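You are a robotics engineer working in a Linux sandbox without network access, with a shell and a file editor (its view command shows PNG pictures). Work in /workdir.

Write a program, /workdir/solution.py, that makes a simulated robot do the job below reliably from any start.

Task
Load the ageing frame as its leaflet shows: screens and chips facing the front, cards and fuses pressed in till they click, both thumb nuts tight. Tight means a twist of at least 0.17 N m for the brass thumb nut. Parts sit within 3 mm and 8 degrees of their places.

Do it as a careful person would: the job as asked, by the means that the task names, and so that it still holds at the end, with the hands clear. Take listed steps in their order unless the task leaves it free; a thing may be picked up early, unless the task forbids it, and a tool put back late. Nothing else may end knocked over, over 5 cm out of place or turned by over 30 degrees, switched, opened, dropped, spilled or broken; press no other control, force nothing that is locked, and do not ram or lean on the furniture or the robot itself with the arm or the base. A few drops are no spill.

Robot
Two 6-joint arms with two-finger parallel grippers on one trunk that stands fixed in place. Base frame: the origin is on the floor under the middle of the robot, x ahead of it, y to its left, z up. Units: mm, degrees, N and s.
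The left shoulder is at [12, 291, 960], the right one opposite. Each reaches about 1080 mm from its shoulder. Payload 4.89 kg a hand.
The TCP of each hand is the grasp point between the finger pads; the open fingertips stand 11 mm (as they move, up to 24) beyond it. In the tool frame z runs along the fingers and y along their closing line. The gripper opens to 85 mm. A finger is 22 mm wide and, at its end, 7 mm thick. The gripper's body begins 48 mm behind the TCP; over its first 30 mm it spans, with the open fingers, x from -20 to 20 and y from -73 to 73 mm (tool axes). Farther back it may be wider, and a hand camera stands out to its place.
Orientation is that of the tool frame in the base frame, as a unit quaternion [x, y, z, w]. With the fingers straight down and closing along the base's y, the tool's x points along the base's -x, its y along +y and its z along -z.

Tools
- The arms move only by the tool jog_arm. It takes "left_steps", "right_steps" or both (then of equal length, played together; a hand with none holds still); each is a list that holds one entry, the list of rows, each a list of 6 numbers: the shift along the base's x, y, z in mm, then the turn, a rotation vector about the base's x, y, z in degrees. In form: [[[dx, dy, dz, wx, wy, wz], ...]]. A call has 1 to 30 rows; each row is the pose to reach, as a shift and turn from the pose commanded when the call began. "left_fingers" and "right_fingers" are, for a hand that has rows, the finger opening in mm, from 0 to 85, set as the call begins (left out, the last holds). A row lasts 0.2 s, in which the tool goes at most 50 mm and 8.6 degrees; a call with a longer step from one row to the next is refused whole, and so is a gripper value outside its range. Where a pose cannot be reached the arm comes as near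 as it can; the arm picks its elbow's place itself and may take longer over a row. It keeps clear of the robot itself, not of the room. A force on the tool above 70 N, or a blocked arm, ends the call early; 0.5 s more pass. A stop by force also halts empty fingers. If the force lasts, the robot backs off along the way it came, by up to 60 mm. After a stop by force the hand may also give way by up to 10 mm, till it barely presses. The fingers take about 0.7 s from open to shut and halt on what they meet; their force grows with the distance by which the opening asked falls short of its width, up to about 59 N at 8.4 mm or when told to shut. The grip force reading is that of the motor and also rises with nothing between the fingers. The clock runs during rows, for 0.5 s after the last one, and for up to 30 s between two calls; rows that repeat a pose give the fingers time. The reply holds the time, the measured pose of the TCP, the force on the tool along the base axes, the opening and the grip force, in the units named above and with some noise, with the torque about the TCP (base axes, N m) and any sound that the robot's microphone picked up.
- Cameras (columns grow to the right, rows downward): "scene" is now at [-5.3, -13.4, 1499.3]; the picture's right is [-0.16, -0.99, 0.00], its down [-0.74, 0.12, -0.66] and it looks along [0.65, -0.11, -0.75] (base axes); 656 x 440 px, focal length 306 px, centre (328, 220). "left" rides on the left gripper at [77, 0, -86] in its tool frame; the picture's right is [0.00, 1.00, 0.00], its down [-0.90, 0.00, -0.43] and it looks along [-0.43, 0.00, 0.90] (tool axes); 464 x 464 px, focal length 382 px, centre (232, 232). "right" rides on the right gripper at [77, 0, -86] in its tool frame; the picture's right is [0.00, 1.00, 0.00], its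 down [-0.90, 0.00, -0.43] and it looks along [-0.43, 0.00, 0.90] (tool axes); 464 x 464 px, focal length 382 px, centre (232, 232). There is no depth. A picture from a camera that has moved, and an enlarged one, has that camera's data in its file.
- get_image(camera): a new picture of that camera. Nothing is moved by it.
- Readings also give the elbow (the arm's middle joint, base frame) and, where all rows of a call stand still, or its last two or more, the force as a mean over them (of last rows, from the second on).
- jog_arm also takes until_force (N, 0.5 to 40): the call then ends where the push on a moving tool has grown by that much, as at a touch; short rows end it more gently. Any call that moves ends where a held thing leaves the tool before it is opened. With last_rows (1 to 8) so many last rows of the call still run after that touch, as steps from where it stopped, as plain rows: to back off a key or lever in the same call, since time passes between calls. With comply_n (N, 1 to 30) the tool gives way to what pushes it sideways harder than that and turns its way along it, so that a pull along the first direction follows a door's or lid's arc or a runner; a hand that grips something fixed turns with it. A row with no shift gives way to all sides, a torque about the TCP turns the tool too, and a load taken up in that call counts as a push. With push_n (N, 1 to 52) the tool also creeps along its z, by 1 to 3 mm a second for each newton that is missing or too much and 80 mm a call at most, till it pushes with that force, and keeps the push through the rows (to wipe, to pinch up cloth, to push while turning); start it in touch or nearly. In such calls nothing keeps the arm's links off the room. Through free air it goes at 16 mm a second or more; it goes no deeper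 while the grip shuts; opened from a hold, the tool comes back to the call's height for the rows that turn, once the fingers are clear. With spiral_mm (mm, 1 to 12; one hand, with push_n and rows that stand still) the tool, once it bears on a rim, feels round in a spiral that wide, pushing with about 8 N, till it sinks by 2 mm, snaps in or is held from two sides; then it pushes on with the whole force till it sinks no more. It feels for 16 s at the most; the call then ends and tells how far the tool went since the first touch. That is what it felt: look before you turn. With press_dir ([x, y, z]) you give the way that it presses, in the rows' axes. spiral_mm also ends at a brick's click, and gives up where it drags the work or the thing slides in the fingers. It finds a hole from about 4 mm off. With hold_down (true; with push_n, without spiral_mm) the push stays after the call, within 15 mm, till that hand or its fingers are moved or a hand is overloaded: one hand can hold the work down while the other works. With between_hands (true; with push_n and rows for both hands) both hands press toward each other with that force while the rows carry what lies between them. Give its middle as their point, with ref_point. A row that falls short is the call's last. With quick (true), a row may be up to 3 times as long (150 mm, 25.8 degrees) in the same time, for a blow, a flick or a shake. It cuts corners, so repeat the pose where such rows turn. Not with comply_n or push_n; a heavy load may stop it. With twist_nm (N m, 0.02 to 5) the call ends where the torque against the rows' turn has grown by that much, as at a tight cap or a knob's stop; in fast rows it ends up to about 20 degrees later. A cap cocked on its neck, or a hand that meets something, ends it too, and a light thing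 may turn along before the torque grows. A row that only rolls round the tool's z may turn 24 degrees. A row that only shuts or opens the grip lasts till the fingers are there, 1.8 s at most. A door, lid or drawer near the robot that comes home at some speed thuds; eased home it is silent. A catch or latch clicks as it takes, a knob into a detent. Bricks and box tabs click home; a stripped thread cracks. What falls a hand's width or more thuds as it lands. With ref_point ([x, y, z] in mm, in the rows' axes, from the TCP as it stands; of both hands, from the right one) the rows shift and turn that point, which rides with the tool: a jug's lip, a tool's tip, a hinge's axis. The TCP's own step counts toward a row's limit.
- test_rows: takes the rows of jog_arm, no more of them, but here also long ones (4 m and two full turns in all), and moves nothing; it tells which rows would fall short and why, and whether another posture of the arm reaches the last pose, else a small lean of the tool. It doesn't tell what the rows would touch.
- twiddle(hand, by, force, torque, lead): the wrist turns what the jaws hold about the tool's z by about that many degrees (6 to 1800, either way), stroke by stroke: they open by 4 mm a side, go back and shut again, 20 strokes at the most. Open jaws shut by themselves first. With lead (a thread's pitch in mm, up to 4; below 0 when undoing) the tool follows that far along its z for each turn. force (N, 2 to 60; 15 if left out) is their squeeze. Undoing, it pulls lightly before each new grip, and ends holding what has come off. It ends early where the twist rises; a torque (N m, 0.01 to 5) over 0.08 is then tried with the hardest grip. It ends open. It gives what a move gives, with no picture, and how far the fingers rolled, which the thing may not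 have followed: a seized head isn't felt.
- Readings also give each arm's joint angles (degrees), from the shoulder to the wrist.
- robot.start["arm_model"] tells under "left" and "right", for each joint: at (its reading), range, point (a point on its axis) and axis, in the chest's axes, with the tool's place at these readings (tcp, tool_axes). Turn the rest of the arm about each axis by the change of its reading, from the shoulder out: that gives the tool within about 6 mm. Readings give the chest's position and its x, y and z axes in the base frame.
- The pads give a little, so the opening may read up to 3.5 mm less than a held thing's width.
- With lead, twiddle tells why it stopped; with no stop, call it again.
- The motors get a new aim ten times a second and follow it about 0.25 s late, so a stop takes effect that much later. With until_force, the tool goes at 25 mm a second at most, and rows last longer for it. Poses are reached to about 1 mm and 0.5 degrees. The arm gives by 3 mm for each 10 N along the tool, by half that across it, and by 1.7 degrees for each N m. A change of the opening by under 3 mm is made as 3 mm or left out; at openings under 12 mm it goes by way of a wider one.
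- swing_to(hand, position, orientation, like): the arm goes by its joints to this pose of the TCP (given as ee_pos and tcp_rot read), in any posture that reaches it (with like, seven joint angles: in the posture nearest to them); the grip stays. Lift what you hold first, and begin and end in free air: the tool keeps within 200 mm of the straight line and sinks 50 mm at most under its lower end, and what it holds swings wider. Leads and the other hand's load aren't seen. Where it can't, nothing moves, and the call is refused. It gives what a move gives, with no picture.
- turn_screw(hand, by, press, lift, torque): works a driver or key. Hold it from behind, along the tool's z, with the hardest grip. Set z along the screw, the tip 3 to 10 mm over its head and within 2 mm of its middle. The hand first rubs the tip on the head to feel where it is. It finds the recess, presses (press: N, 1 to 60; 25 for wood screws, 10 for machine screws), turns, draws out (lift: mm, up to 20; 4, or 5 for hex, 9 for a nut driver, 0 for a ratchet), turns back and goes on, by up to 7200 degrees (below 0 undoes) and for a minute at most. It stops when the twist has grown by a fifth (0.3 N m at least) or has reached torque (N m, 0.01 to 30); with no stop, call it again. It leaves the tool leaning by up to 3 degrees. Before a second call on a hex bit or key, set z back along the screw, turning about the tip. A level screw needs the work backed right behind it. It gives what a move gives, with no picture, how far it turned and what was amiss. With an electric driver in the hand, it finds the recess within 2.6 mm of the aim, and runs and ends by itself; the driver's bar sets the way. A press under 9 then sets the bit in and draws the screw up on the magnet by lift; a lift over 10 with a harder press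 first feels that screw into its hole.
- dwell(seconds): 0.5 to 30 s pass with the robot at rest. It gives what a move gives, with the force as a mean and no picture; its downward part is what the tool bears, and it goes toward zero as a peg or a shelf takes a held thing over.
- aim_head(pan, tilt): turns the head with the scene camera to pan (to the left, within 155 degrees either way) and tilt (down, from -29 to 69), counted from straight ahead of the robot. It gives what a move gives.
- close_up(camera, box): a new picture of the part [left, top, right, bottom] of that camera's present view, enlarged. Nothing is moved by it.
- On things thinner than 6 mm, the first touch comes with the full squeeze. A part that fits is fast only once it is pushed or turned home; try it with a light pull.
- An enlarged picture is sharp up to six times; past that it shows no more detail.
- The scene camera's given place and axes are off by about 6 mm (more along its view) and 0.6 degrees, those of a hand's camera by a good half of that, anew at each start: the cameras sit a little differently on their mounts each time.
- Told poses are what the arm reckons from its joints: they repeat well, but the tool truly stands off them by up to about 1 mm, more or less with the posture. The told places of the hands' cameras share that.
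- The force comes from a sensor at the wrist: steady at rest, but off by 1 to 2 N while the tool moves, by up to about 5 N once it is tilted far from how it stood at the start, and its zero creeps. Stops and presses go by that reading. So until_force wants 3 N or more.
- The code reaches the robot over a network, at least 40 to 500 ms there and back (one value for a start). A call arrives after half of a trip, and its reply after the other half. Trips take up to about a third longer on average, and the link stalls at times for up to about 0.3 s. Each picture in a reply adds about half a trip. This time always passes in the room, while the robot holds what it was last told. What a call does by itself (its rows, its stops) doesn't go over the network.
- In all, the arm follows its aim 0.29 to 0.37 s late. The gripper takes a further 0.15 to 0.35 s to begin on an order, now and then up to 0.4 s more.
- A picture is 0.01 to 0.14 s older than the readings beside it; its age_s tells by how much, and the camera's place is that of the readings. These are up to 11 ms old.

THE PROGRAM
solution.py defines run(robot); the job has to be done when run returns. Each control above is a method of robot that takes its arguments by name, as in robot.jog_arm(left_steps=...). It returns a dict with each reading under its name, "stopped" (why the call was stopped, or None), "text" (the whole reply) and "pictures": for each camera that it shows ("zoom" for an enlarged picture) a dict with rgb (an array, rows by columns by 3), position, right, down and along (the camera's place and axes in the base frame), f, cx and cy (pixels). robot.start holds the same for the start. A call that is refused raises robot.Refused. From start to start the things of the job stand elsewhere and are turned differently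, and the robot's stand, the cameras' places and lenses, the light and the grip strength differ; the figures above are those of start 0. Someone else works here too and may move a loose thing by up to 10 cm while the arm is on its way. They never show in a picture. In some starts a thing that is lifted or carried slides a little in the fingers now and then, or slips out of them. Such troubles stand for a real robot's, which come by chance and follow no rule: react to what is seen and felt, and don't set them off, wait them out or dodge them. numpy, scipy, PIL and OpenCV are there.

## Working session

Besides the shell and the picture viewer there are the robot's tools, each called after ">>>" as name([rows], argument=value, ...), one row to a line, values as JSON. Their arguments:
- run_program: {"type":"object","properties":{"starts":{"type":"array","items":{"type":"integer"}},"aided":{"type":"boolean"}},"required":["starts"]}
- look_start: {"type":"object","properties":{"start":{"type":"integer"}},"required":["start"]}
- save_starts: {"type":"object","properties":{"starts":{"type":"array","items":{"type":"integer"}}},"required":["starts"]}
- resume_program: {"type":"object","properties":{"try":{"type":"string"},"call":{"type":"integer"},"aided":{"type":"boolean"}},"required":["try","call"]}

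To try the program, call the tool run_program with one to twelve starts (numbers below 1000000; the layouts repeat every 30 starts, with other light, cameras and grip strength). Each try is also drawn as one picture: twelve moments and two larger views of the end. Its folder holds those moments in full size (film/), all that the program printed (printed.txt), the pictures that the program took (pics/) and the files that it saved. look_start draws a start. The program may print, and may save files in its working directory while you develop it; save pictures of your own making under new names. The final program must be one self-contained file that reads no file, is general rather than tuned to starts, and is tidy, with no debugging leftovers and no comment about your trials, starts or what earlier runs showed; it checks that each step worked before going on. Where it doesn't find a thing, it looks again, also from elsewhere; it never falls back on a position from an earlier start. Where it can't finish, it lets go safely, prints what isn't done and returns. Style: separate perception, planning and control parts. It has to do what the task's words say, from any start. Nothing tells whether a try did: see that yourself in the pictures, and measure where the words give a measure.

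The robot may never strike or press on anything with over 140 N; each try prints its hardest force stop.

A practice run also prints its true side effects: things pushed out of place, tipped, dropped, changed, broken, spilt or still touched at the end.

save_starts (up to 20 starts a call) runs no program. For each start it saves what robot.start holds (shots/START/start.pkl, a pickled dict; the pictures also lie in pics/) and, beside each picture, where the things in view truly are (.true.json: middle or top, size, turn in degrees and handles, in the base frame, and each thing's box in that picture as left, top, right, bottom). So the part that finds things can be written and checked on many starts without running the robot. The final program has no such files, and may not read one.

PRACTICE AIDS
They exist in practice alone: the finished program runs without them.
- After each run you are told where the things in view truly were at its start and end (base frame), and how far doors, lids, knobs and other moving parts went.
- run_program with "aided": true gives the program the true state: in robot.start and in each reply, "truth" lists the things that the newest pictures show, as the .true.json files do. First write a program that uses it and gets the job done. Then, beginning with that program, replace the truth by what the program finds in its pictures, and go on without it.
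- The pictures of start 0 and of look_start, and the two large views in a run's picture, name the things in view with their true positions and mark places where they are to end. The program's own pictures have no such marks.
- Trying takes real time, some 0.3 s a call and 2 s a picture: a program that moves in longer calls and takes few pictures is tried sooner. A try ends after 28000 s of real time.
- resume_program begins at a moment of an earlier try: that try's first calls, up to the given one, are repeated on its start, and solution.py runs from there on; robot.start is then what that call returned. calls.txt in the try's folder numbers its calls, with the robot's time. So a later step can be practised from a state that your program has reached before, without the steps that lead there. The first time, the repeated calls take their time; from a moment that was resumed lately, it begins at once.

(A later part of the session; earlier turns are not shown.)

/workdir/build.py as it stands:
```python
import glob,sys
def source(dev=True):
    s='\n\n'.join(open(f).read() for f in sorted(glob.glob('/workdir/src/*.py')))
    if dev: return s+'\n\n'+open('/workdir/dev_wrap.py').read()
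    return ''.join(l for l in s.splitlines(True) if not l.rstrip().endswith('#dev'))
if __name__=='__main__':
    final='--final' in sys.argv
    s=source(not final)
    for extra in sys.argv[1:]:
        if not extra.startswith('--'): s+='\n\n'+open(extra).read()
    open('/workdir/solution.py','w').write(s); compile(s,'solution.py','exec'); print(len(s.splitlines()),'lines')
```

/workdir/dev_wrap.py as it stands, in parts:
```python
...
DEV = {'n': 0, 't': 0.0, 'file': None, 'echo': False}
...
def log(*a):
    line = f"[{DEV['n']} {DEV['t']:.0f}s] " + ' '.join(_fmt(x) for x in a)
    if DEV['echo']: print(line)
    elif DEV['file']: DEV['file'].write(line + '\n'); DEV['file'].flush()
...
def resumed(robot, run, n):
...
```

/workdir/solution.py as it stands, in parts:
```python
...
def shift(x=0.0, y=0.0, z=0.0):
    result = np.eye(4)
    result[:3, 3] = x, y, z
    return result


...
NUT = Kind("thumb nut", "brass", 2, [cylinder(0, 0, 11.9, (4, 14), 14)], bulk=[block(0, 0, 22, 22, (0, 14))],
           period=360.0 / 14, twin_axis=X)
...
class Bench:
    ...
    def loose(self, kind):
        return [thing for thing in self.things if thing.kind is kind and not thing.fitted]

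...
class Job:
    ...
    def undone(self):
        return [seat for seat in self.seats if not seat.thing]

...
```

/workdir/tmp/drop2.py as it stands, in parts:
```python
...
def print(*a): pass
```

```bash
cd /workdir && cat src/45_bench.py src/20_kit.py
```

```text
class Thing:
    """One part, where it was last seen. views are close pictures of it there; failed lists grips that went wrong.

    A doubtful part has to be looked at from several sides before it is taken. At a cramped one the fingers may
    brush what stands round it.
    """

    def __init__(self, kind, pose, score=1.0):
        self.kind, self.pose, self.score = kind, pose, score
        self.fitted = self.cramped = False
        self.doubtful = self.lies
        self.views = []
        self.failed = []

    @property
    def middle(self):
        return carry(self.pose, self.kind.middle)

    @property
    def lies(self):
        return tilt_of(self.pose) > 30

    def solids(self):
        return carried(self.pose, self.kind.bulk)


def surroundings(thing, margin):
    """Points that span a part with a margin round it."""
    points = np.concatenate(thing.solids())
    return np.concatenate([points + margin * step for step in (X, -X, Y, -Y)])


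SETTLING_ANGLES = {FUSE: 8.0, DISPLAY: 4.0, BAR: 15.0, CRADLE: 5.0, NUT: 12.0}


class Bench:
    """What is known of the bench: the frame, the racks, the leaflet and the parts.

    ROOM is the bench's top and the wall behind it. AREA is where parts are looked for, round the frame. The hands
    stay clear of the kit that stands to its right, and of the bench's back as long as the leaflet's place isn't known.
    """

    AREA = np.array([(-430, -240, 0), (390, -240, 0), (390, 440, 0), (-430, 440, 0)], float)
    NEIGHBOUR = [box((330, 900), (-35, 440), (0, 25)), box((340, 900), (-22, 40), (0, 175)),
                 box((520, 900), (-260, 440), (0, 175)), box((280, 900), (190, 440), (0, 300))]
    BACK = [box((-260, 280), (180, 440), (0, 300))]
    ROOM = [block(0, 0, 3000, 3000, (-40, 0)), box((-1500, 1500), (440, 540), (0, 1500))]

    def __init__(self, frame):
        self.frame = frame
        self.things, self.lost, self.holders = [], [], []
        self.fuse_rack = self.leaflet = None
        self.last_loss = None
        self.decoys = []
        self.surveyed = False

    @property
    def ground(self):
        """The frame's pose, let down onto the bench."""
        return self.frame @ shift(z=-FRAME_HEIGHT)

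    @property
    def height(self):
        return self.frame[2, 3] - FRAME_HEIGHT

    @property
    def over_frame(self):
        """A box round the space on the frame."""
        return carry(self.frame, block(0, 0, 2 * FRAME_HALF[0], 2 * FRAME_HALF[1], (0, 70)))

    def local(self, point):
        return carry(inverse(self.frame), point)

    def racks(self):
        solids = [solid for kind, pose in self.holders for solid in carried(pose, HOLDERS[kind])]
        return solids + ([] if self.fuse_rack is None else carried(self.fuse_rack, FUSE_RACK))

    def obstacles(self, but=(), unknown=False):
        """Boxes round everything but these things; with unknown, also round the places to stay out of."""
        solids = carried(self.ground, self.ROOM) + carried(self.frame, [FRAME_BODY] + SOCKETS + STUDS + PEGS)
        solids += self.racks()
        if self.leaflet is not None:
            solids += carried(self.leaflet, LEAFLET)
        if unknown:
            solids += carried(self.ground, self.NEIGHBOUR + (self.BACK if self.leaflet is None else []))
        return solids + [solid for thing in self.things if thing not in but for solid in thing.solids()]

    def support(self, point):
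        """Height of the bench, the frame or the rack's plate under a point."""
        plates = [carry(pose, HOLDERS[kind][0]) for kind, pose in self.holders] + [carry(self.frame, FRAME_BODY)]
        if self.fuse_rack is not None:
            plates.append(carry(self.fuse_rack, FUSE_RACK[0]))
        middles, axes, halves = box_frames(plates)
        under = np.all(np.abs(np.einsum("nkc,nc->nk", axes, point - middles))[:, :2] < halves[:, :2], 1)
        return float(np.max((middles + halves)[under, 2], initial=self.height))

    def is_work_area(self, view, point):
        """Whether a point lies on the kit's part of the bench, and isn't seen as a picture on the leaflet."""
        place = self.local(point)[:2]
        hiding = carried(self.ground, self.BACK) if self.leaflet is None else carried(self.leaflet, LEAFLET[:1])
        return (np.all((place > self.AREA[0, :2]) & (place < self.AREA[2, :2]))
                and not blocked(view.eye, point[None], hiding + carried(self.ground, self.NEIGHBOUR[:2]))[0])

    def stances(self, kind, point):
        """Ways in which a part may rest near a point, as poses over the surface that bears it."""
        square = turn(Z * yaw_of(self.frame))
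        if kind in HOLDERS:
            return [square @ shift(z=RACK_FLOOR)]
        if kind is NUT:
            return [np.eye(4)]
        step = {BAR: 2.0, CRADLE: 6.0, FUSE: 12.0}[kind]
        spins = [square @ turn(Z * yaw) for yaw in np.arange(0, kind.period, step)]
        if kind is not FUSE:
            return spins
        lying = [spin @ shift(z=2.6) @ turn(X * 90.0) for spin in spins]
        at_holder = self.fuse_rack is None or any(
            length((carry(self.fuse_rack, (0, y, 0)) - point)[:2]) < 12 for y in FUSE_HOLDERS)
        return lying + ([square @ shift(z=FUSE_IN_HOLDER)] if at_holder else [])

    def settled(self, kind, pose, thing=None):
        """A part's pose, set square on what bears it if it nearly rests so and has room; else just not sunk in."""
        def has_room(candidate, least):
            return clearance(carried(candidate, kind.bulk), self.obstacles([thing])) > least

        axis = int(np.argmax(np.abs(pose[2, :3])))
        level = Rotation.align_vectors([Z], [pose[:3, axis] * np.sign(pose[2, axis])])[0].as_rotvec(degrees=True)
        middle = carry(pose, kind.bulk[0].mean(0))
        square = shift(*middle) @ turn(level) @ shift(*-middle) @ pose
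        rise = self.support(middle) - np.concatenate(carried(square, kind.bulk))[:, 2].min()
        if (length(level) < SETTLING_ANGLES.get(kind, 0) and abs(rise) < (1.5 if kind is FUSE else 2.5)
                and not stands_in_holder(kind, pose) and (kind is FUSE or has_room(raised(square, rise + 1), -1))):
            return raised(square, rise)
        sunk = max(self.support(corner) - corner[2] for corner in carry(pose, kind.bulk[0]))
        pose = raised(pose, sunk) if 0 < sunk < 5.0 else pose
        lifted = [raised(pose, rise) for rise in np.arange(0, 2.6, 0.5) if kind is not FUSE and tilt_of(pose) > 30]
        return next((candidate for candidate in lifted if has_room(candidate, -0.5)), pose)

    def loose(self, kind):
        return [thing for thing in self.things if thing.kind is kind and not thing.fitted]

    def of_colour(self, cue, but=None):
        """The solids of the known parts that have a cue's colour."""
        return [solid for thing in self.things if thing.kind.cue == cue and thing is not but
                for solid in carried(thing.pose, thing.kind.coloured)]

    def missing(self):
        return [kind for kind in KINDS if sum(thing.kind is kind for thing in self.things) < kind.count]

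    def lose(self, thing):
        """Gives up a part that isn't where it was, but keeps that place in mind."""
        self.things.remove(thing)
        self.lost.append(Thing(thing.kind, thing.pose))
        self.last_loss, self.decoys, self.surveyed = thing.middle, [], False

    def dismiss(self, thing):
        """Forgets what only looked like a part."""
        self.things.remove(thing)
        self.decoys.append((thing.kind, thing.middle))
        self.surveyed = False

    def forget(self, kind):
        """Forgets all about the loose parts of a kind, so that they are looked for afresh."""
        self.things = [thing for thing in self.things if thing.fitted or thing.kind is not kind]
        self.decoys = []

    def is_decoy(self, thing):
        return any(kind is thing.kind and length(spot - thing.middle) < 15 for kind, spot in self.decoys)

    def update(self, view, kinds=KINDS):
        """Takes in what a picture shows of the loose parts: drops those that are gone, and adds new ones."""
        for kind in kinds:
            for thing in self.loose(kind):
                in_sight, shown = colour_shown(view, kind, thing.pose, self.obstacles([thing]))
                if in_sight > 0.3 and shown < 0.4:
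                    log('gone', kind.name, self.local(thing.middle), in_sight, shown)  #dev
                    self.lose(thing)
            self.add_new(view, kind)

    def add_new(self, view, kind):
        """Adds the missing parts of a kind that a picture shows.

        A part that turns up after a loss may have fallen, so it is doubtful; so is a card whose chip doesn't show.
        """
        missing = kind.count - sum(thing.kind is kind for thing in self.things)
        if missing <= 0:
            return
        found = []
        for rough, score in find_parts(view, kind, self):
            fit = resting_pose([view], kind, rough, self.obstacles())
            pose = self.settled(kind, fit.pose) if fit.support > 0.3 else rough
            found.append(Thing(kind, pose, score + fit.support))
            log('found', kind.name, self.local(found[-1].middle), yaw_of(fit.pose), tilt_of(fit.pose), 'score', score, fit.support)  #dev
        found = [thing for thing in found if thing.score > 1.1 and not self.is_decoy(thing)]
        for thing in sorted(found, key=lambda each: -each.score)[:missing]:
            thing.doubtful |= (self.last_loss is not None
                               or kind in CARDS and facing(view, kind, thing.pose, self.obstacles()) < 0.05)
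            self.things.append(thing)
            self.note_holder(thing)

    def note_holder(self, thing):
        """Notes the piece of rack that a card or a display stands in."""
        on_rack_floor = abs(thing.pose[2, 3] - self.height - RACK_FLOOR) < 2.0
        if thing.kind in HOLDERS and on_rack_floor and not thing.doubtful and not thing.lies:
            pose = placed(thing.pose[:3, 3], yaw_of(self.frame))
            self.holders = [each for each in self.holders if length(each[1][:3, 3] - pose[:3, 3]) > 15]
            self.holders.append((thing.kind, pose))
# ======================================================================================================
# The kit and the gripper
# ======================================================================================================
# A part's origin is the middle of its underside as it stands in the frame: x to the right, y to the back.
# The frame's origin is the middle of its top face.

BENCH_HEIGHT = 740.0
FRAME_HEIGHT = 28.0
FRAME_HALF = (146.0, 93.0)
CARD_ROW, FUSE_ROW = 63.3, 23.2
PATTERN_COLUMN = -87.75
CHANNEL_COLUMNS = (-31.8, 12.2, 56.2, 100.2)
SOCKET_HEIGHT = 7.0
STUD_COLUMNS = (-133.0, 133.0)
STUD_SHOULDER, STUD_TOP, THREAD_PITCH = 42.0, 61.0, 1.0
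CRADLE_PLACES = ((68.0, -21.0), (-68.0, -21.0), (68.0, -69.0), (-68.0, -69.0))
PEG_OFFSET, PEG_HEIGHT = 54.0, 8.0
CRADLE_SLOT_X, CRADLE_SLOT_FLOOR, CRADLE_TOP = -8.0, 6.0, 16.0
RACK_FLOOR = 4.0

SOCKETS = ([block(PATTERN_COLUMN, CARD_ROW, 59.6, 9.0, (0, SOCKET_HEIGHT))]
           + [block(x, CARD_ROW, 41.4, 9.0, (0, SOCKET_HEIGHT)) for x in CHANNEL_COLUMNS]
           + [block(x, FUSE_ROW, 24.0, 11.5, (0, SOCKET_HEIGHT)) for x in CHANNEL_COLUMNS])
STUDS = ([block(x, CARD_ROW, 12, 12, (0, STUD_SHOULDER)) for x in STUD_COLUMNS]
         + [block(x, CARD_ROW, 6, 6, (0, STUD_TOP)) for x in STUD_COLUMNS])
PEGS = [block(x + side * PEG_OFFSET, y, 6, 6, (0, PEG_HEIGHT)) for x, y in CRADLE_PLACES for side in (-1, 1)]
FRAME_BODY = block(0, 0, 2 * FRAME_HALF[0], 2 * FRAME_HALF[1], (-FRAME_HEIGHT, 0))

FUSE_HOLDERS, FUSE_IN_HOLDER = (-51.0, -17.0, 17.0, 51.0), 4.7
FUSE_RACK_TOP = block(0, 0, 29.4, 139.4, (RACK_FLOOR - 0.5, RACK_FLOOR))
FUSE_RACK_HOLDERS = [block(0, y, 24, 11.5, (0, 11.7)) for y in FUSE_HOLDERS]
FUSE_RACK_SCREWS = [cylinder(0, y, 3.6, (RACK_FLOOR, RACK_FLOOR + 1), 10) for y in (-64, 64)]
FUSE_RACK = ([block(0, 0, 30, 140, (0, RACK_FLOOR))] + FUSE_RACK_HOLDERS
             + [block(0, y, 6, 6, (0, RACK_FLOOR + 1.5)) for y in (-64, 64)])
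LEAFLET_WIDTH, LEAFLET_LEAN = 420.0, 28.0
LEAFLET = [carry(turn(X * -LEAFLET_LEAN), block(0, 17, LEAFLET_WIDTH + 8, 40, (0, 305))),
           block(0, 100, LEAFLET_WIDTH + 8, 200, (0, 3))]


class Kind:
    """A kind of part.

    coloured holds its solids in the cue's colour, of which the first few (badge) show nothing else; plain holds
    its other solids. front and back hold light and dark patches on those faces. Turned half round its twin axis,
    it looks nearly the same.
    """

    def __init__(self, name, cue, count, coloured, plain=(), badge=None, bulk=None, period=360.0, twin_axis=None,
                 front=None, back=None):
        self.name, self.cue, self.count, self.period = name, cue, count, period
        self.coloured, self.plain, self.front, self.back = list(coloured), list(plain), front or {}, back or {}
        self.badge = self.coloured[:badge]
        self.bulk = bulk or self.coloured + self.plain
        self.spots = np.concatenate([filling(solid) for solid in self.badge])
        self.middle = (self.spots.min(0) + self.spots.max(0)) / 2
        self.height = float(np.concatenate(self.bulk)[:, 2].max())
        self.twin = None if twin_axis is None else shift(*self.middle) @ turn(180 * twin_axis) @ shift(*-self.middle)
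        self.skins = ({cue: skin(self.coloured, 50), "dark": skin(self.plain[:1], 80)} if front
                      else {cue: skin(self.coloured, 110)})
        points, areas = self.skins[cue]
        self.centre = np.average(points, axis=0, weights=np.linalg.norm(areas, axis=1))
        self.size = float(np.sqrt(np.linalg.norm(areas, axis=1).sum() / 2))
        self.span = float(np.linalg.norm(np.concatenate(self.bulk) - self.centre, axis=1).max())

    def lying(self, on_front):
        """Its pose when it lies on its front or its back, round the origin."""
        attitude = turn(X * (90.0 if on_front else -90.0))
        points = carry(attitude, np.concatenate(self.bulk))
        return shift(*-(points.min(0) + points.max(0))[:2] / 2, -points[:, 2].min()) @ attitude

    def model(self, eye):
        """What an eye at this point of the part's frame can make out, by cue."""
        patches = {} if abs(eye[1]) < 0.2 * length(eye) else self.front if eye[1] < 0 else self.back
        return {self.cue: self.coloured, **patches}


def card_kind(name, cue, count, width):
    """A card has a thick head; its board shows its colour above the contacts and to either side of them."""
    head = block(0, 0, width, 7.8, (33.8, 44))
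    board = [block(0, 0, width, 1.8, (7, 34.5))]
    board += [block(side * (width / 2 - 1), 0, 2, 1.8, (0, 8)) for side in (-1, 1)]
    return Kind(name, cue, count, [chamfered(head, 0.7)] + board, badge=1, period=180.0, twin_axis=Z,
                bulk=[head, block(0, 0, width, 1.8, (0, 34))])


PATTERN_CARD = card_kind("blue pattern card", "blue", 1, 52.0)
DRIVER_CARD = card_kind("green driver card", "green", 4, 34.0)
CARD_CHIP = block(0, 0, 11, 1.8, (15, 25))
FUSE_BODY = block(0, 0, 19, 5.2, (6.9, 19.1))
FUSE_BLADES = [block(x, 0, 5.2, 0.8, (0, 6.9)) for x in (-4.6, 4.6)]
FUSE = Kind("fuse", "purple", 4, [chamfered(FUSE_BODY, 0.45)], FUSE_BLADES, bulk=[FUSE_BODY] + FUSE_BLADES,
            period=180.0, twin_axis=Y)
BAR = Kind("clamp bar", "red", 1, [block(0, 0, 286, 16, (0, 8))], period=180.0, twin_axis=X)
NUT = Kind("thumb nut", "brass", 2, [cylinder(0, 0, 11.9, (4, 14), 14)], bulk=[block(0, 0, 22, 22, (0, 14))],
           period=360.0 / 14, twin_axis=X)
CRADLE = Kind("cradle", "brown", 4, [block(0, 0, 122, 20, (0, 5)), box((-46, 30), (-10, 10), (4, CRADLE_TOP))],
              [box((33, 47), (-10, -2.5), (5, 52))], twin_axis=Z)
GLASS, PULL_TAB = block(0, 0, 65.6, 2.3, (0, 48.5)), box((-32.8, -20.7), (-1.3, -1.1), (48, 60))
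FLEX_TAIL = box((32.8, 50.5), (-1, 1), (14, 43))
DISPLAY = Kind("display", "red", 4, [PULL_TAB], [GLASS, FLEX_TAIL], bulk=[GLASS, PULL_TAB, FLEX_TAIL],
               front={"dark": [box((-33, 32.4), (-1.2, -1.1), (0.7, 48))]},
               back={"dark": [box((-32.5, 32.3), (1.1, 1.2), (0.4, 48.2))],
                     "light": [box((-18.6, -8.4), (1.1, 1.2), (21.8, 32)), box((6.4, 32.3), (1.1, 1.2), (21.5, 45.5))]})
KINDS = (PATTERN_CARD, DRIVER_CARD, FUSE, BAR, NUT, CRADLE, DISPLAY)
CARDS = (PATTERN_CARD, DRIVER_CARD)
DISPLAY_ON_SIDE = shift(30, 0, 32.8) @ turn(Y * -90.0)

# The piece of rack that a card or a display stands in, in the part's frame.
HOLDERS = {PATTERN_CARD: [block(0, 0, 64, 36, (-RACK_FLOOR, 0)), block(0, 0, 60, 9, (0, 8))],
           DRIVER_CARD: [block(0, 0, 64, 36, (-RACK_FLOOR, 0)), block(0, 0, 42, 9, (0, 8))],
           DISPLAY: [block(0, 0, 80, 34, (-RACK_FLOOR, 0)), block(0, 0, 76, 10, (0, 10))]}
HOLDER_DEPTHS = {PATTERN_CARD: 8.0, DRIVER_CARD: 8.0, DISPLAY: 10.0, FUSE: 6.6}


class Seat:
    """A part's place in the frame. entry is how far above it the part first meets its socket or pin."""

    def __init__(self, name, kind, place, entry):
        self.name, self.kind, self.place, self.entry = name, kind, shift(*place), entry
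        self.clicks = kind is FUSE or kind in CARDS
        self.thing, self.moves, self.mishaps = None, 0, 0

    def poses(self, frame):
        spins = {FUSE: (0, 180), BAR: (0, 180), NUT: range(0, 360, 45)}.get(self.kind, (0,))
        return [frame @ self.place @ turn(Z * spin) for spin in spins]


def leaflet_steps():
    """The seats, in the leaflet's order."""
    channels = list(enumerate(CHANNEL_COLUMNS, 1))
    places = list(enumerate(CRADLE_PLACES, 1))
    return ([Seat("pattern card", PATTERN_CARD, (PATTERN_COLUMN, CARD_ROW, 0), SOCKET_HEIGHT)]
            + [Seat(f"driver card {k}", DRIVER_CARD, (x, CARD_ROW, 0), SOCKET_HEIGHT) for k, x in channels]
            + [Seat(f"fuse {k}", FUSE, (x, FUSE_ROW, 0.4), SOCKET_HEIGHT - 0.4) for k, x in channels]
            + [Seat("clamp bar", BAR, (0, CARD_ROW, 44.5), 16.0)]
            + [Seat(f"thumb nut {k}", NUT, (x, CARD_ROW, 53.0), 10.0) for k, x in enumerate(STUD_COLUMNS, 1)]
            + [Seat(f"cradle {k}", CRADLE, (x, y, 0), PEG_HEIGHT) for k, (x, y) in places]
            + [Seat(f"display {k}", DISPLAY, (x + CRADLE_SLOT_X, y, CRADLE_SLOT_FLOOR), CRADLE_TOP - CRADLE_SLOT_FLOOR)
               for k, (x, y) in places])


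FINGERS_DOWN = turn(Y * 180.0)
WIDE_OPEN = 85.0


def tip_reach(opening):
    """How far the fingertips stand beyond the TCP."""
    return float(np.interp(opening, (0, 20, 30, 40, 50, 60, 72, 85), (24, 24, 23.4, 22.5, 21.1, 19, 15.7, 11)))


def finger_solids(opening):
    tip, inner = tip_reach(opening), opening / 2
    return [box((-half, half), (side * (inner + near), side * (inner + far)), (tip - back, tip - front))
            for side in (-1, 1)
            for half, near, far, front, back in ((11, 0, 7.5, 0, 38), (7.5, 7, 14, 5, 40), (14, 0, 31, 38, 56))]


def hand_solids(opening):
    """Boxes round the fingers, their links, the gripper's body, its camera and the wrist, in the tool's frame."""
    tip = tip_reach(opening)
    links = min(opening / 2 + 46, 76)
    return finger_solids(opening) + [
        block(0, 0, 39, 2 * links, (tip - 74, tip - 54)), block(0, 0, 39, 2 * max(links, 66), (-100, tip - 74)),
        block(0, 0, 78, 78, (-200, -82)), block(0, 0, 100, 100, (-300, -200)),
        box((-58, -30), (-20, 20), (-108, -68)), box((36, 102), (-15, 15), (-125, -82))]
```

```bash
cd /workdir && cat > tmp/probe_nut.py <<'EOF'
def run(robot):
    job = resumed(robot, '65:1358', 335)
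    DEV['n'] = 357
    st, b = job.station, job.station.bench
    for t in b.loose(NUT):
        t.pose, t.doubtful = shift(620, -127, b.height), True
    b.last_loss = np.array([620, -127, 747.])
    job.seats = job.seats[:12]
    Job.MOVES_PER_SEAT = PROBE_MOVES
    try: job.run()
    except (Trouble, Mishap) as trouble: log('STOPPED', str(trouble))
    print([s.name for s in job.undone()])
PROBE_MOVES = 5
EOF
python3 build.py tmp/probe_nut.py
```

```text
2743 lines
```

>>> resume_program(try="064_start1358", call=357, aided=true)

```text
start 1358: the program crashed; ended at 1000 s after 22 calls; force stops 0; side effects: none; picture: runs/066_start1358/film.png
truly, at the start (base frame, mm): brown module cradle middle [572.0, 109.0, 766.0], turned -36.0 degrees; burn-in display middle [458.0, -14.0, 774.0], turned -45.0 degrees; brown module cradle middle [592.0, 165.0, 766.0], turned -51.0 degrees; burn-in display middle [482.0, 10.0, 774.0], turned -45.0 degrees; brown module cradle middle [643.0, 199.0, 766.0], turned -50.0 degrees; burn-in display middle [506.0, 34.0, 774.0], turned -45.0 degrees; brown module cradle middle [732.0, 299.0, 766.0], turned 102.0 degrees; burn-in display middle [530.0, 58.0, 774.0], turned -45.0 degrees; red clamp bar middle [810.0, 15.0, 744.0], turned -42.0 degrees; purple blade fuse middle [763.0, -319.0, 755.0], turned -45.0 degrees; green driver card middle [883.0, -217.0, 766.0], turned -45.0 degrees; purple blade fuse middle [851.0, -337.0, 743.0], turned 168.0 degrees; green driver card middle [907.0, -193.0, 766.0], turned -45.0 degrees; purple blade fuse middle [811.0, -271.0, 755.0], turned -45.0 degrees; green driver card middle [955.0, -145.0, 766.0], turned -45.0 degrees; purple blade fuse middle [835.0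, -247.0, 755.0], turned -45.0 degrees
truly, at the end (base frame, mm): brown module cradle middle [572.0, 109.0, 766.0], turned -36.0 degrees; burn-in display middle [458.0, -14.0, 774.0], turned -45.0 degrees; brown module cradle middle [592.0, 165.0, 766.0], turned -51.0 degrees; burn-in display middle [482.0, 10.0, 774.0], turned -45.0 degrees; brown module cradle middle [643.0, 199.0, 766.0], turned -50.0 degrees; burn-in display middle [506.0, 34.0, 774.0], turned -45.0 degrees; brown module cradle middle [732.0, 299.0, 766.0], turned 102.0 degrees; burn-in display middle [530.0, 58.0, 774.0], turned -45.0 degrees; red clamp bar middle [765.0, -35.0, 817.0], turned -45.0 degrees; purple blade fuse middle [713.0, -40.0, 779.0], turned -45.0 degrees; green driver card middle [742.0, -12.0, 790.0], turned -45.0 degrees; purple blade fuse middle [807.0, -134.0, 779.0], turned 135.0 degrees; green driver card middle [773.0, -43.0, 790.0], turned -45.0 degrees; purple blade fuse middle [745.0, -72.0, 779.0], turned -45.0 degrees; green driver card middle [804.0, -74.0, 790.0], turned -45.0 degrees; purple blade fuse middle [776.0, -103.0, 779.0], turned -45.0 degrees
Traceback (most recent call last):
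  File "solution.py", line 2740, in run
    try: job.run()
         ~~~~~~~^^
  File "solution.py", line 2622, in run
    self.work_on(seat)
    ~~~~~~~~~~~~^^^^^^
  File "solution.py", line 2599, in work_on
    dump_state(self)  #dev
    ~~~~~~~~~~^^^^^^
  File "solution.py", line 2692, in dump_state
    seats=[None if s.thing is None else b.things.index(s.thing) for s in job.seats],
                                        ~~~~~~~~~~~~~~^^^^^^^^^
ValueError: <<run_path>.Thing object at 0x7f653fbfb8c0> is not in list
```

```bash
cd /workdir; cut -c1-250 runs/066_start1358/log.txt | grep -v "  >" | head -60
```

```text
[360 953s] frame [713.47 -78.32 768.  ] -45.00 0.62
[372 976s] calibrated right [718.95 -79.42 766.96] -44.99 [ 0.15  0.11 -1.04  0.01 -1.25  1.37  7.41 -0.14  0.14 -0.04] 0.64
[377 992s] feel top True 0.14
[378 994s] calibrated right [718.95 -79.42 767.1 ] -44.99 [-0.   -0.01 -0.   -0.   -1.23  1.42  7.29 -0.14  0.13 -0.04] 0.64
```

```bash
cd /workdir && sed -i 's/    job.seats = job.seats\[:12\]/    job.seats = job.seats[:12]; st.set_up = lambda: None/' tmp/probe_nut.py && python3 build.py tmp/probe_nut.py
```

```text
2743 lines
```

>>> resume_program(try="064_start1358", call=357, aided=true)

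```text
start 1358: the program ran to its end; ended at 1123 s after 37 calls; force stops 0; side effects: none; picture: runs/067_start1358/film.png
truly, at the start (base frame, mm): brown module cradle middle [572.0, 109.0, 766.0], turned -36.0 degrees; burn-in display middle [458.0, -14.0, 774.0], turned -45.0 degrees; brown module cradle middle [592.0, 165.0, 766.0], turned -51.0 degrees; burn-in display middle [482.0, 10.0, 774.0], turned -45.0 degrees; brown module cradle middle [643.0, 199.0, 766.0], turned -50.0 degrees; burn-in display middle [506.0, 34.0, 774.0], turned -45.0 degrees; brown module cradle middle [732.0, 299.0, 766.0], turned 102.0 degrees; burn-in display middle [530.0, 58.0, 774.0], turned -45.0 degrees; red clamp bar middle [810.0, 15.0, 744.0], turned -42.0 degrees; purple blade fuse middle [763.0, -319.0, 755.0], turned -45.0 degrees; green driver card middle [883.0, -217.0, 766.0], turned -45.0 degrees; purple blade fuse middle [851.0, -337.0, 743.0], turned 168.0 degrees; green driver card middle [907.0, -193.0, 766.0], turned -45.0 degrees; purple blade fuse middle [811.0, -271.0, 755.0], turned -45.0 degrees; green driver card middle [955.0, -145.0, 766.0], turned -45.0 degrees; purple blade fuse middle [835.0, -247.0, 755.0], turned -45.0 degrees
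truly, at the end (base frame, mm): brown module cradle middle [572.0, 109.0, 766.0], turned -36.0 degrees; burn-in display middle [458.0, -14.0, 774.0], turned -45.0 degrees; brown module cradle middle [592.0, 165.0, 766.0], turned -51.0 degrees; burn-in display middle [482.0, 10.0, 774.0], turned -45.0 degrees; brown module cradle middle [643.0, 199.0, 766.0], turned -50.0 degrees; burn-in display middle [506.0, 34.0, 774.0], turned -45.0 degrees; brown module cradle middle [732.0, 299.0, 766.0], turned 102.0 degrees; burn-in display middle [530.0, 58.0, 774.0], turned -45.0 degrees; red clamp bar middle [765.0, -35.0, 817.0], turned -45.0 degrees; green driver card middle [742.0, -12.0, 790.0], turned -45.0 degrees; purple blade fuse middle [807.0, -134.0, 779.0], turned 135.0 degrees; green driver card middle [773.0, -43.0, 790.0], turned -45.0 degrees; green driver card middle [804.0, -74.0, 790.0], turned -45.0 degrees; green driver card middle [835.0, -106.0, 790.0], turned -45.0 degrees; blue pattern card middle [702.0, 27.0, 790.0], turned -45.0 degrees; brass thumb nut middle [629.0, -135.0, 747.0], turned -21.0 degrees
thumb nut 2: the fingers didn't get hold of it
thumb nut 2: the fingers didn't get hold of it
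['thumb nut 2']
```

```bash
cd /workdir; cut -c1-250 runs/067_start1358/log.txt | grep -v "settle" | head -80
```

```text
[358 956s]   > jog_arm r 17 {right_fingers:85.00} [ 608.7 -116.4  855.3] F [-0.7 -0.4 -0.2] M [ 0.04 -0.12 -0.03] w 85.10 g 0.00 
[360 960s]   > jog_arm r 17 {right_fingers:85.00} [ 608.6 -137.7  855.2] F [-0.2 -0.7 -0.4] M [ 0.09 -0.02 -0.02] w 85.10 g 0.00 
[361 960s] any pose thumb nut [111.] [0.96] (1)
[361 960s] facing thumb nut 2.03 0.96 0.96 ((-1.51, -0.50), (-1.53, -0.50))
[361 960s] study thumb nut 2 [ -33.03 -104.62  -14.05  164.96   70.31   -1.08] 0.96 220.00 ()
[361 960s] MOVE thumb nut 2 (rest, [ 59.93 -44.91  14.74 107.55 143.17  -0.41]) right (pinch, 22.00, 27.00, 4.69) 5.47 from [ -33.03 -104.62  -14.05  164.96   70.31   -1.08]
[362 991s]   > jog_arm r 23 {right_fingers:85.00} [ 590.5 -130.3  823.5] F [ 0.  -0.6 -0.2] M [ 0.06 -0.03  0.  ] w 85.10 g 0.00 
[363 991s] inspect thumb nut 2 [ -32.96 -104.46  -14.08  163.37   72.41   -3.57] moved [ 0.17  0.06 -0.03  0.06  1.71  1.63] 1.00 130.00
[363 991s]   together [ 0.35  0.06  0.12 -0.18  2.54  1.38] 0.97 347.00
[364 995s]   > jog_arm r 6 {right_fingers:27.00} [ 599.6 -131.   799.8] F [-0.3 -0.4  0.4] M [ 0.04 -0.03  0.01] w 27.40 g 0.10 
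[365 996s]   > jog_arm r 3 {} [ 600.6 -130.5  800. ] F [-0.4 -0.6 -0.4] M [ 0.05 -0.08  0.  ] w 27.40 g 0.00 
[366 997s]   > jog_arm r 3 {} [ 600.7 -131.   799.9] F [-0.3 -0.1  0. ] M [ 0.   -0.06 -0.01] w 27.40 g 0.00 
[367 999s]   > jog_arm r 3 {} [ 600.6 -130.8  799.7] F [-0.1  0.  -0.3] M [-0.02 -0.04 -0.01] w 27.40 g 0.00 
[368 1001s]   > jog_arm r 6 {until_force:4} [ 600.3 -131.   776.1] F [-0.5 -0.5 -0.1] M [ 0.05 -0.09 -0.01] w 27.40 g 0.00 
[369 1003s]   > jog_arm r 9 {until_force:4} [ 600.2 -130.9  767.4] F [-0.5 -0.7  0.4] M [ 0.08 -0.08  0.  ] w 27.40 g 0.00 
[370 1005s]   > jog_arm r 1 {right_fingers:0.00} [ 599.2 -131.4  767.6] F [-4.6 -2.8  0.2] M [ 0.04  0.02 -0.05] w 0.00 g 63.60 
[370 1005s] take -2.52 0.00 [ 1.42 -0.42 -2.16] [0.28 0.13 0.19]
[371 1007s]   > jog_arm r 1 {right_fingers:27.00} [ 599.  -131.4  767.6] F [-0.2 -0.6 -0.4] M [ 0.07 -0.04 -0.01] w 27.00 g 0.20 
[372 1009s]   > jog_arm r 6 {} [ 600.5 -130.3  792.5] F [-0.5 -0.5 -0.5] M [ 0.06 -0.1  -0.02] w 27.00 g 0.10 
[372 1009s] MISHAP thumb nut 2 the fingers didn't get hold of it
[373 1035s]   > jog_arm r 30 {right_fingers:85.00} [ 610.4 -119.9  849.4] F [-0.5 -0.2 -0.4] M [ 0.   -0.08 -0.01] w 85.10 g 0.00 
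[374 1036s]   > jog_arm r 4 {right_fingers:85.00} [ 610.1 -118.8  851.3] F [-0.4 -0.7 -0.7] M [ 0.08 -0.08 -0.01] w 85.10 g 0.00 
[376 1041s]   > jog_arm r 17 {right_fingers:85.00} [ 610.9 -141.9  851.4] F [-0.7 -0.3 -0.3] M [ 0.02 -0.08 -0.03] w 85.10 g 0.00 
[377 1041s] any pose thumb nut [109.] [0.96] (1)
[377 1041s] facing thumb nut -2.03 0.96 0.96 ((-0.51, -1.51), (-0.51, -1.53))
[377 1041s] study thumb nut 2 [ -29.99 -104.1   -13.8  -165.53  -70.68    0.42] 0.96 206.00 ()
[377 1041s] MOVE thumb nut 2 (rest, [ 60.01 -44.97  14.57 107.94 143.89  -0.38]) right (pinch, 22.00, 27.00, 5.67) 6.64 from [ -29.99 -104.1   -13.8  -165.53  -70.68    0.42]
[378 1073s]   > jog_arm r 23 {right_fingers:85.00} [ 579.5 -132.5  819. ] F [-0.3 -0.5 -0.2] M [ 0.04 -0.08  0.  ] w 85.10 g 0.00 
[379 1073s] inspect thumb nut 2 [ -29.9  -103.83  -13.7   165.89   69.85   -0.2 ] moved [ 0.26  0.13  0.1  -0.07 -0.13 -0.58] 0.97 137.00
[379 1073s]   together [ 0.36  0.16  0.01 -0.77  1.86 -0.72] 0.96 342.00
[380 1077s]   > jog_arm r 6 {right_fingers:27.00} [ 598.8 -131.8  797.4] F [-0.4 -0.4  0. ] M [ 0.02 -0.08  0.02] w 27.40 g 0.10 
[381 1078s]   > jog_arm r 3 {} [ 599.  -132.   798.2] F [-0.6  0.  -0.3] M [-0.03 -0.1   0.  ] w 27.40 g 0.00 
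[382 1079s]   > jog_arm r 3 {} [ 599.2 -131.6  798.7] F [-0.3 -0.1 -0.3] M [-0.02 -0.07  0.01] w 27.40 g 0.00 
[383 1082s]   > jog_arm r 7 {until_force:4} [ 599.5 -131.5  773.2] F [-0.8 -0.4  0. ] M [ 0.03 -0.11  0.02] w 27.40 g 0.10 
[384 1084s]   > jog_arm r 8 {until_force:4} [ 599.5 -131.6  766.2] F [-0.6 -0.5 -0.1] M [ 0.04 -0.11  0.02] w 27.40 g 0.00 
[385 1086s]   > jog_arm r 1 {right_fingers:0.00} [ 598.1 -132.2  766.1] F [-3.3 -1.4  0.9] M [ 0.09 -0.04 -0.01] w 0.00 g 63.70 
[385 1086s] take -1.80 0.00 [ 1.52 -0.36 -1.52] [ 0.17  0.19 -0.  ]
[386 1087s]   > jog_arm r 1 {right_fingers:27.00} [ 598.9 -132.   765.8] F [-0.7 -0.6  0.1] M [ 0.05 -0.12  0.  ] w 27.00 g 0.00 
[387 1089s]   > jog_arm r 6 {} [ 598.6 -131.7  790.9] F [-0.6 -0.1 -0.6] M [-0.03 -0.14 -0.02] w 27.00 g 0.10 
[387 1089s] MISHAP thumb nut 2 the fingers didn't get hold of it
[388 1106s]   > jog_arm r 2 {} [ 598.5 -131.8  803. ] F [-1.  -0.9 -0.5] M [ 0.08 -0.18  0.03] w 27.00 g 0.10 
[389 1113s]   > jog_arm r 30 {right_fingers:85.00} [ 613.  -120.8  851.6] F [-0.6 -0.1 -0.3] M [ 0.   -0.1  -0.02] w 84.70 g 0.00 
[390 1114s]   > jog_arm r 2 {right_fingers:85.00} [ 613.1 -120.8  851.6] F [-0.4 -0.2 -0.2] M [ 0.   -0.07 -0.02] w 84.70 g 0.00 
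[392 1118s]   > jog_arm r 17 {right_fingers:85.00} [ 613.9 -142.3  851.6] F [-0.3 -0.1 -0.4] M [-0.02 -0.04 -0.02] w 84.70 g 0.10 
[393 1118s] any pose thumb nut [103.] [0.97] (1)
[393 1118s] facing thumb nut -2.02 0.98 0.98 ((-0.50, -1.51), (-0.52, -1.53))
[393 1118s] study thumb nut 2 [ -24.75 -104.1   -13.99 -166.13  -67.74   -0.22] 0.98 203.00 ()
[394 1123s]   > jog_arm r 16 {} [ 380.3 -400.2 1100.1] F [-0.2 -0.3 -0.3] M [ 0.02 -0.04 -0.01] w 84.70 g 0.10 
[394 1123s] STOPPED thumb nut 2 couldn't be fitted
```

```bash
cd /workdir && grep -n "def lattice" -A14 src/10_geometry.py; grep -n "def cylinder" -A8 src/10_geometry.py; grep -n "def filling" -A10 src/10_geometry.py; cat src/55_routes.py; cat tmp/ed.py; cat tmp/drop2.py
```

```text
184:def lattice(solid):
185-    """Points about a mm apart that fill a solid's bounds, up to its faces."""
186-    return box(*(np.linspace(low, high, int(high - low) + 2) for low, high in zip(solid.min(0), solid.max(0))))
187-
188-
189-def skin(solids, count):
190-    """About so many points on the outside of the solids' bounds, with their outward normals times their areas."""
191-    bounds = [(solid.min(0), np.ptp(solid, axis=0)) for solid in solids]
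192-    spacing = np.sqrt(sum(2 * size @ np.roll(size, 1) for _, size in bounds) / count)
193-    points, areas = [], []
194-    for (low, size), axis, side in itertools.product(bounds, range(3), (0, 1)):
195-        counts = np.maximum(np.round(size / spacing), 1)
196-        marks = [[side] if k == axis else (np.arange(counts[k]) + 0.5) / counts[k] for k in range(3)]
197-        face, normal = low + size * box(*marks), np.eye(3)[axis] * (2 * side - 1)
198-        area = np.prod(np.delete(size / counts, axis))
96:def cylinder(x, y, radius, zs, corners=24):
97-    angles = np.arange(corners) * 2 * np.pi / corners
98-    return np.array([(x + radius * np.cos(a), y + radius * np.sin(a), z) for z in zs for a in angles])
99-
100-
101-def chamfered(solid, size):
102-    """A box with its edges cut off, which stands in for rounded ones."""
103-    inward = size * np.sign(solid.mean(0) - solid)
104-    return np.concatenate([solid + inward * (1 - axis) for axis in (X, Y, Z)])
178:def filling(solid, counts=(6, 3, 3)):
179-    """Points spread through a solid's bounds, clear of its faces."""
180-    low, high = solid.min(0), solid.max(0)
181-    return box(*[low[k] + (high[k] - low[k]) * (np.arange(counts[k]) + 1) / (counts[k] + 1) for k in range(3)])
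182-
183-
184-def lattice(solid):
185-    """Points about a mm apart that fill a solid's bounds, up to its faces."""
186-    return box(*(np.linspace(low, high, int(high - low) + 2) for low, high in zip(solid.min(0), solid.max(0))))
187-
188-
def paced(poses, stride, swing=8.0):
    """Rows along the straight stretches between poses, none longer than the stride or the swing."""
    steps = [step_between(start, end) for start, end in zip(poses, poses[1:])]
    ends = np.cumsum([0.0] + [max(length(step[:3]) / stride, length(step[3:]) / swing, 1e-6) for step in steps])
    rows = []
    for mark in np.linspace(0, ends[-1], int(np.ceil(ends[-1])) + 1)[1:]:
        k = min(int(np.searchsorted(ends, mark)), len(steps)) - 1
        rows.append(stepped(poses[k], steps[k] * (mark - ends[k]) / (ends[k + 1] - ends[k])))
    return rows


def raised(pose, height):
    return shift(z=height) @ pose


def find_route(chain, start, end, carrying, obstacles, floor, margin=15.0):
    """The way up, across and down from start to end, as low as the tool's boxes stay clear, or None.

    A long way keeps them above the floor if it can, since something may have been moved onto it.
    """
    def lifted(pose, level):
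        rise = max(level - pose[2, 3], 0.0)
        inward = (chain.points[0] - pose[:3, 3]) * (1, 1, 0)
        for share in (0.0, 0.4, 1.0):
            via = shift(*(Z * rise + share * rise * inward / length(inward))) @ pose
            joints = chain.solve(via, relaxed=True)
            if joints is not None:
                return via, joints
        return None, None

    tightest = min(margin / 2, *(clearance(carried(pose, carrying), obstacles) - 1.0 for pose in (start, end)))
    levels = min(start[2, 3], end[2, 3]) + np.r_[0:121:12, 145, 180, 230, 300]
    if length((end - start)[:2, 3]) > 70:
        least = floor + max(pose[2, 3] - np.concatenate(carried(pose, carrying))[:, 2].min() for pose in (start, end))
        levels = np.r_[max(least, levels[0]), levels[levels > max(least, levels[0])], levels[levels < least][::-1]]
    for needed, level in itertools.product((margin, tightest), levels):
        (up, first), (over, last) = lifted(start, level), lifted(end, level)
        if up is None or over is None:
            continue
        count = int(max(length(up[:3, 3] - over[:3, 3]) / 15, np.abs(last - first).max() / 6)) + 1
        joints = np.linspace(first, last, count + 1)
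        across = [up] + [chain.forward(each)[0] for each in joints[1:-1]] + [over]
        if all(clearance(carried(pose, carrying) + chain.solids(each), obstacles) >= needed
               for pose, each in zip(across, joints)):
            return [start, up], across, [over, end]
    return None
def sub(f,a,b,n=1):
    f='/workdir/src/'+f+('' if f.endswith('.py') else '.py') if not f.startswith('/') else f
    s=open(f).read(); assert s.count(a)>=1,(f,a); assert n==0 or s.count(a)==1,('many',f,a); open(f,'w').write(s.replace(a,b))
def cut(f,a,b,new=''):
    """replaces from a up to (not including) b; b None = end of file"""
    f='/workdir/src/'+f+('' if f.endswith('.py') else '.py')
    s=open(f).read(); i=s.index(a); j=len(s) if b is None else s.index(b,i+1); open(f,'w').write(s[:i]+new+s[j:])
class Dropped(Exception): pass
def run(robot):
    robot = Logged(robot); job = Job(robot); st = job.station
    rng = np.random.default_rng(int(robot.start['pictures']['scene']['rgb'].astype(int).sum()))
    job.seats = [s for s in job.seats if s.name != 'thumb nut 2']
    todo = {s.name for s in job.seats if rng.random() < .42}
    now = [None]; bring = Trip.bring
    def dropping(trip, pose, height):
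        arm = trip.arm
        if now[0] in todo and length(trip.part[:2, 3] - pose[:2, 3]) > 40:
            todo.discard(now[0])
            def cutting(poses, opening=None):
                k = int(rng.integers(1, max(min(len(poses) - 3, 12), 2)))
                arm.play(poses[:k]); arm.play(poses[k:k + 2] + poses[k + 1:k + 2] * 3, arm.width + 9)
                log('DROP', trip.kind.name, k, show(st, trip.part))
                arm.play([raised(arm.pose, 30), raised(arm.pose, 60)]); arm.set_fingers(0); arm.play([raised(arm.pose, -20)])
                raise Dropped
            arm.follow = cutting
            try: bring(trip, pose, height)
            except Dropped: pass
            finally: del arm.follow
            trip.check_hold()
        return bring(trip, pose, height)
    Trip.bring = dropping
    st.set_up()
    for seat in job.seats:
        now[0] = seat.name
        try:
            while not seat.thing: job.work_on(seat)
            log('DONE', seat.name, seat.moves)
        except Trouble as t: log('FAILED', seat.name, str(t))
        except Exception: log('FAILED', seat.name, traceback.format_exc())
    try: st.review(job.seats)
    except Exception: log('FAILED review', traceback.format_exc())
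    log('UNDONE', [s.name for s in job.undone()])
    st.park(st.arms)
import builtins
def print(*a): pass
```

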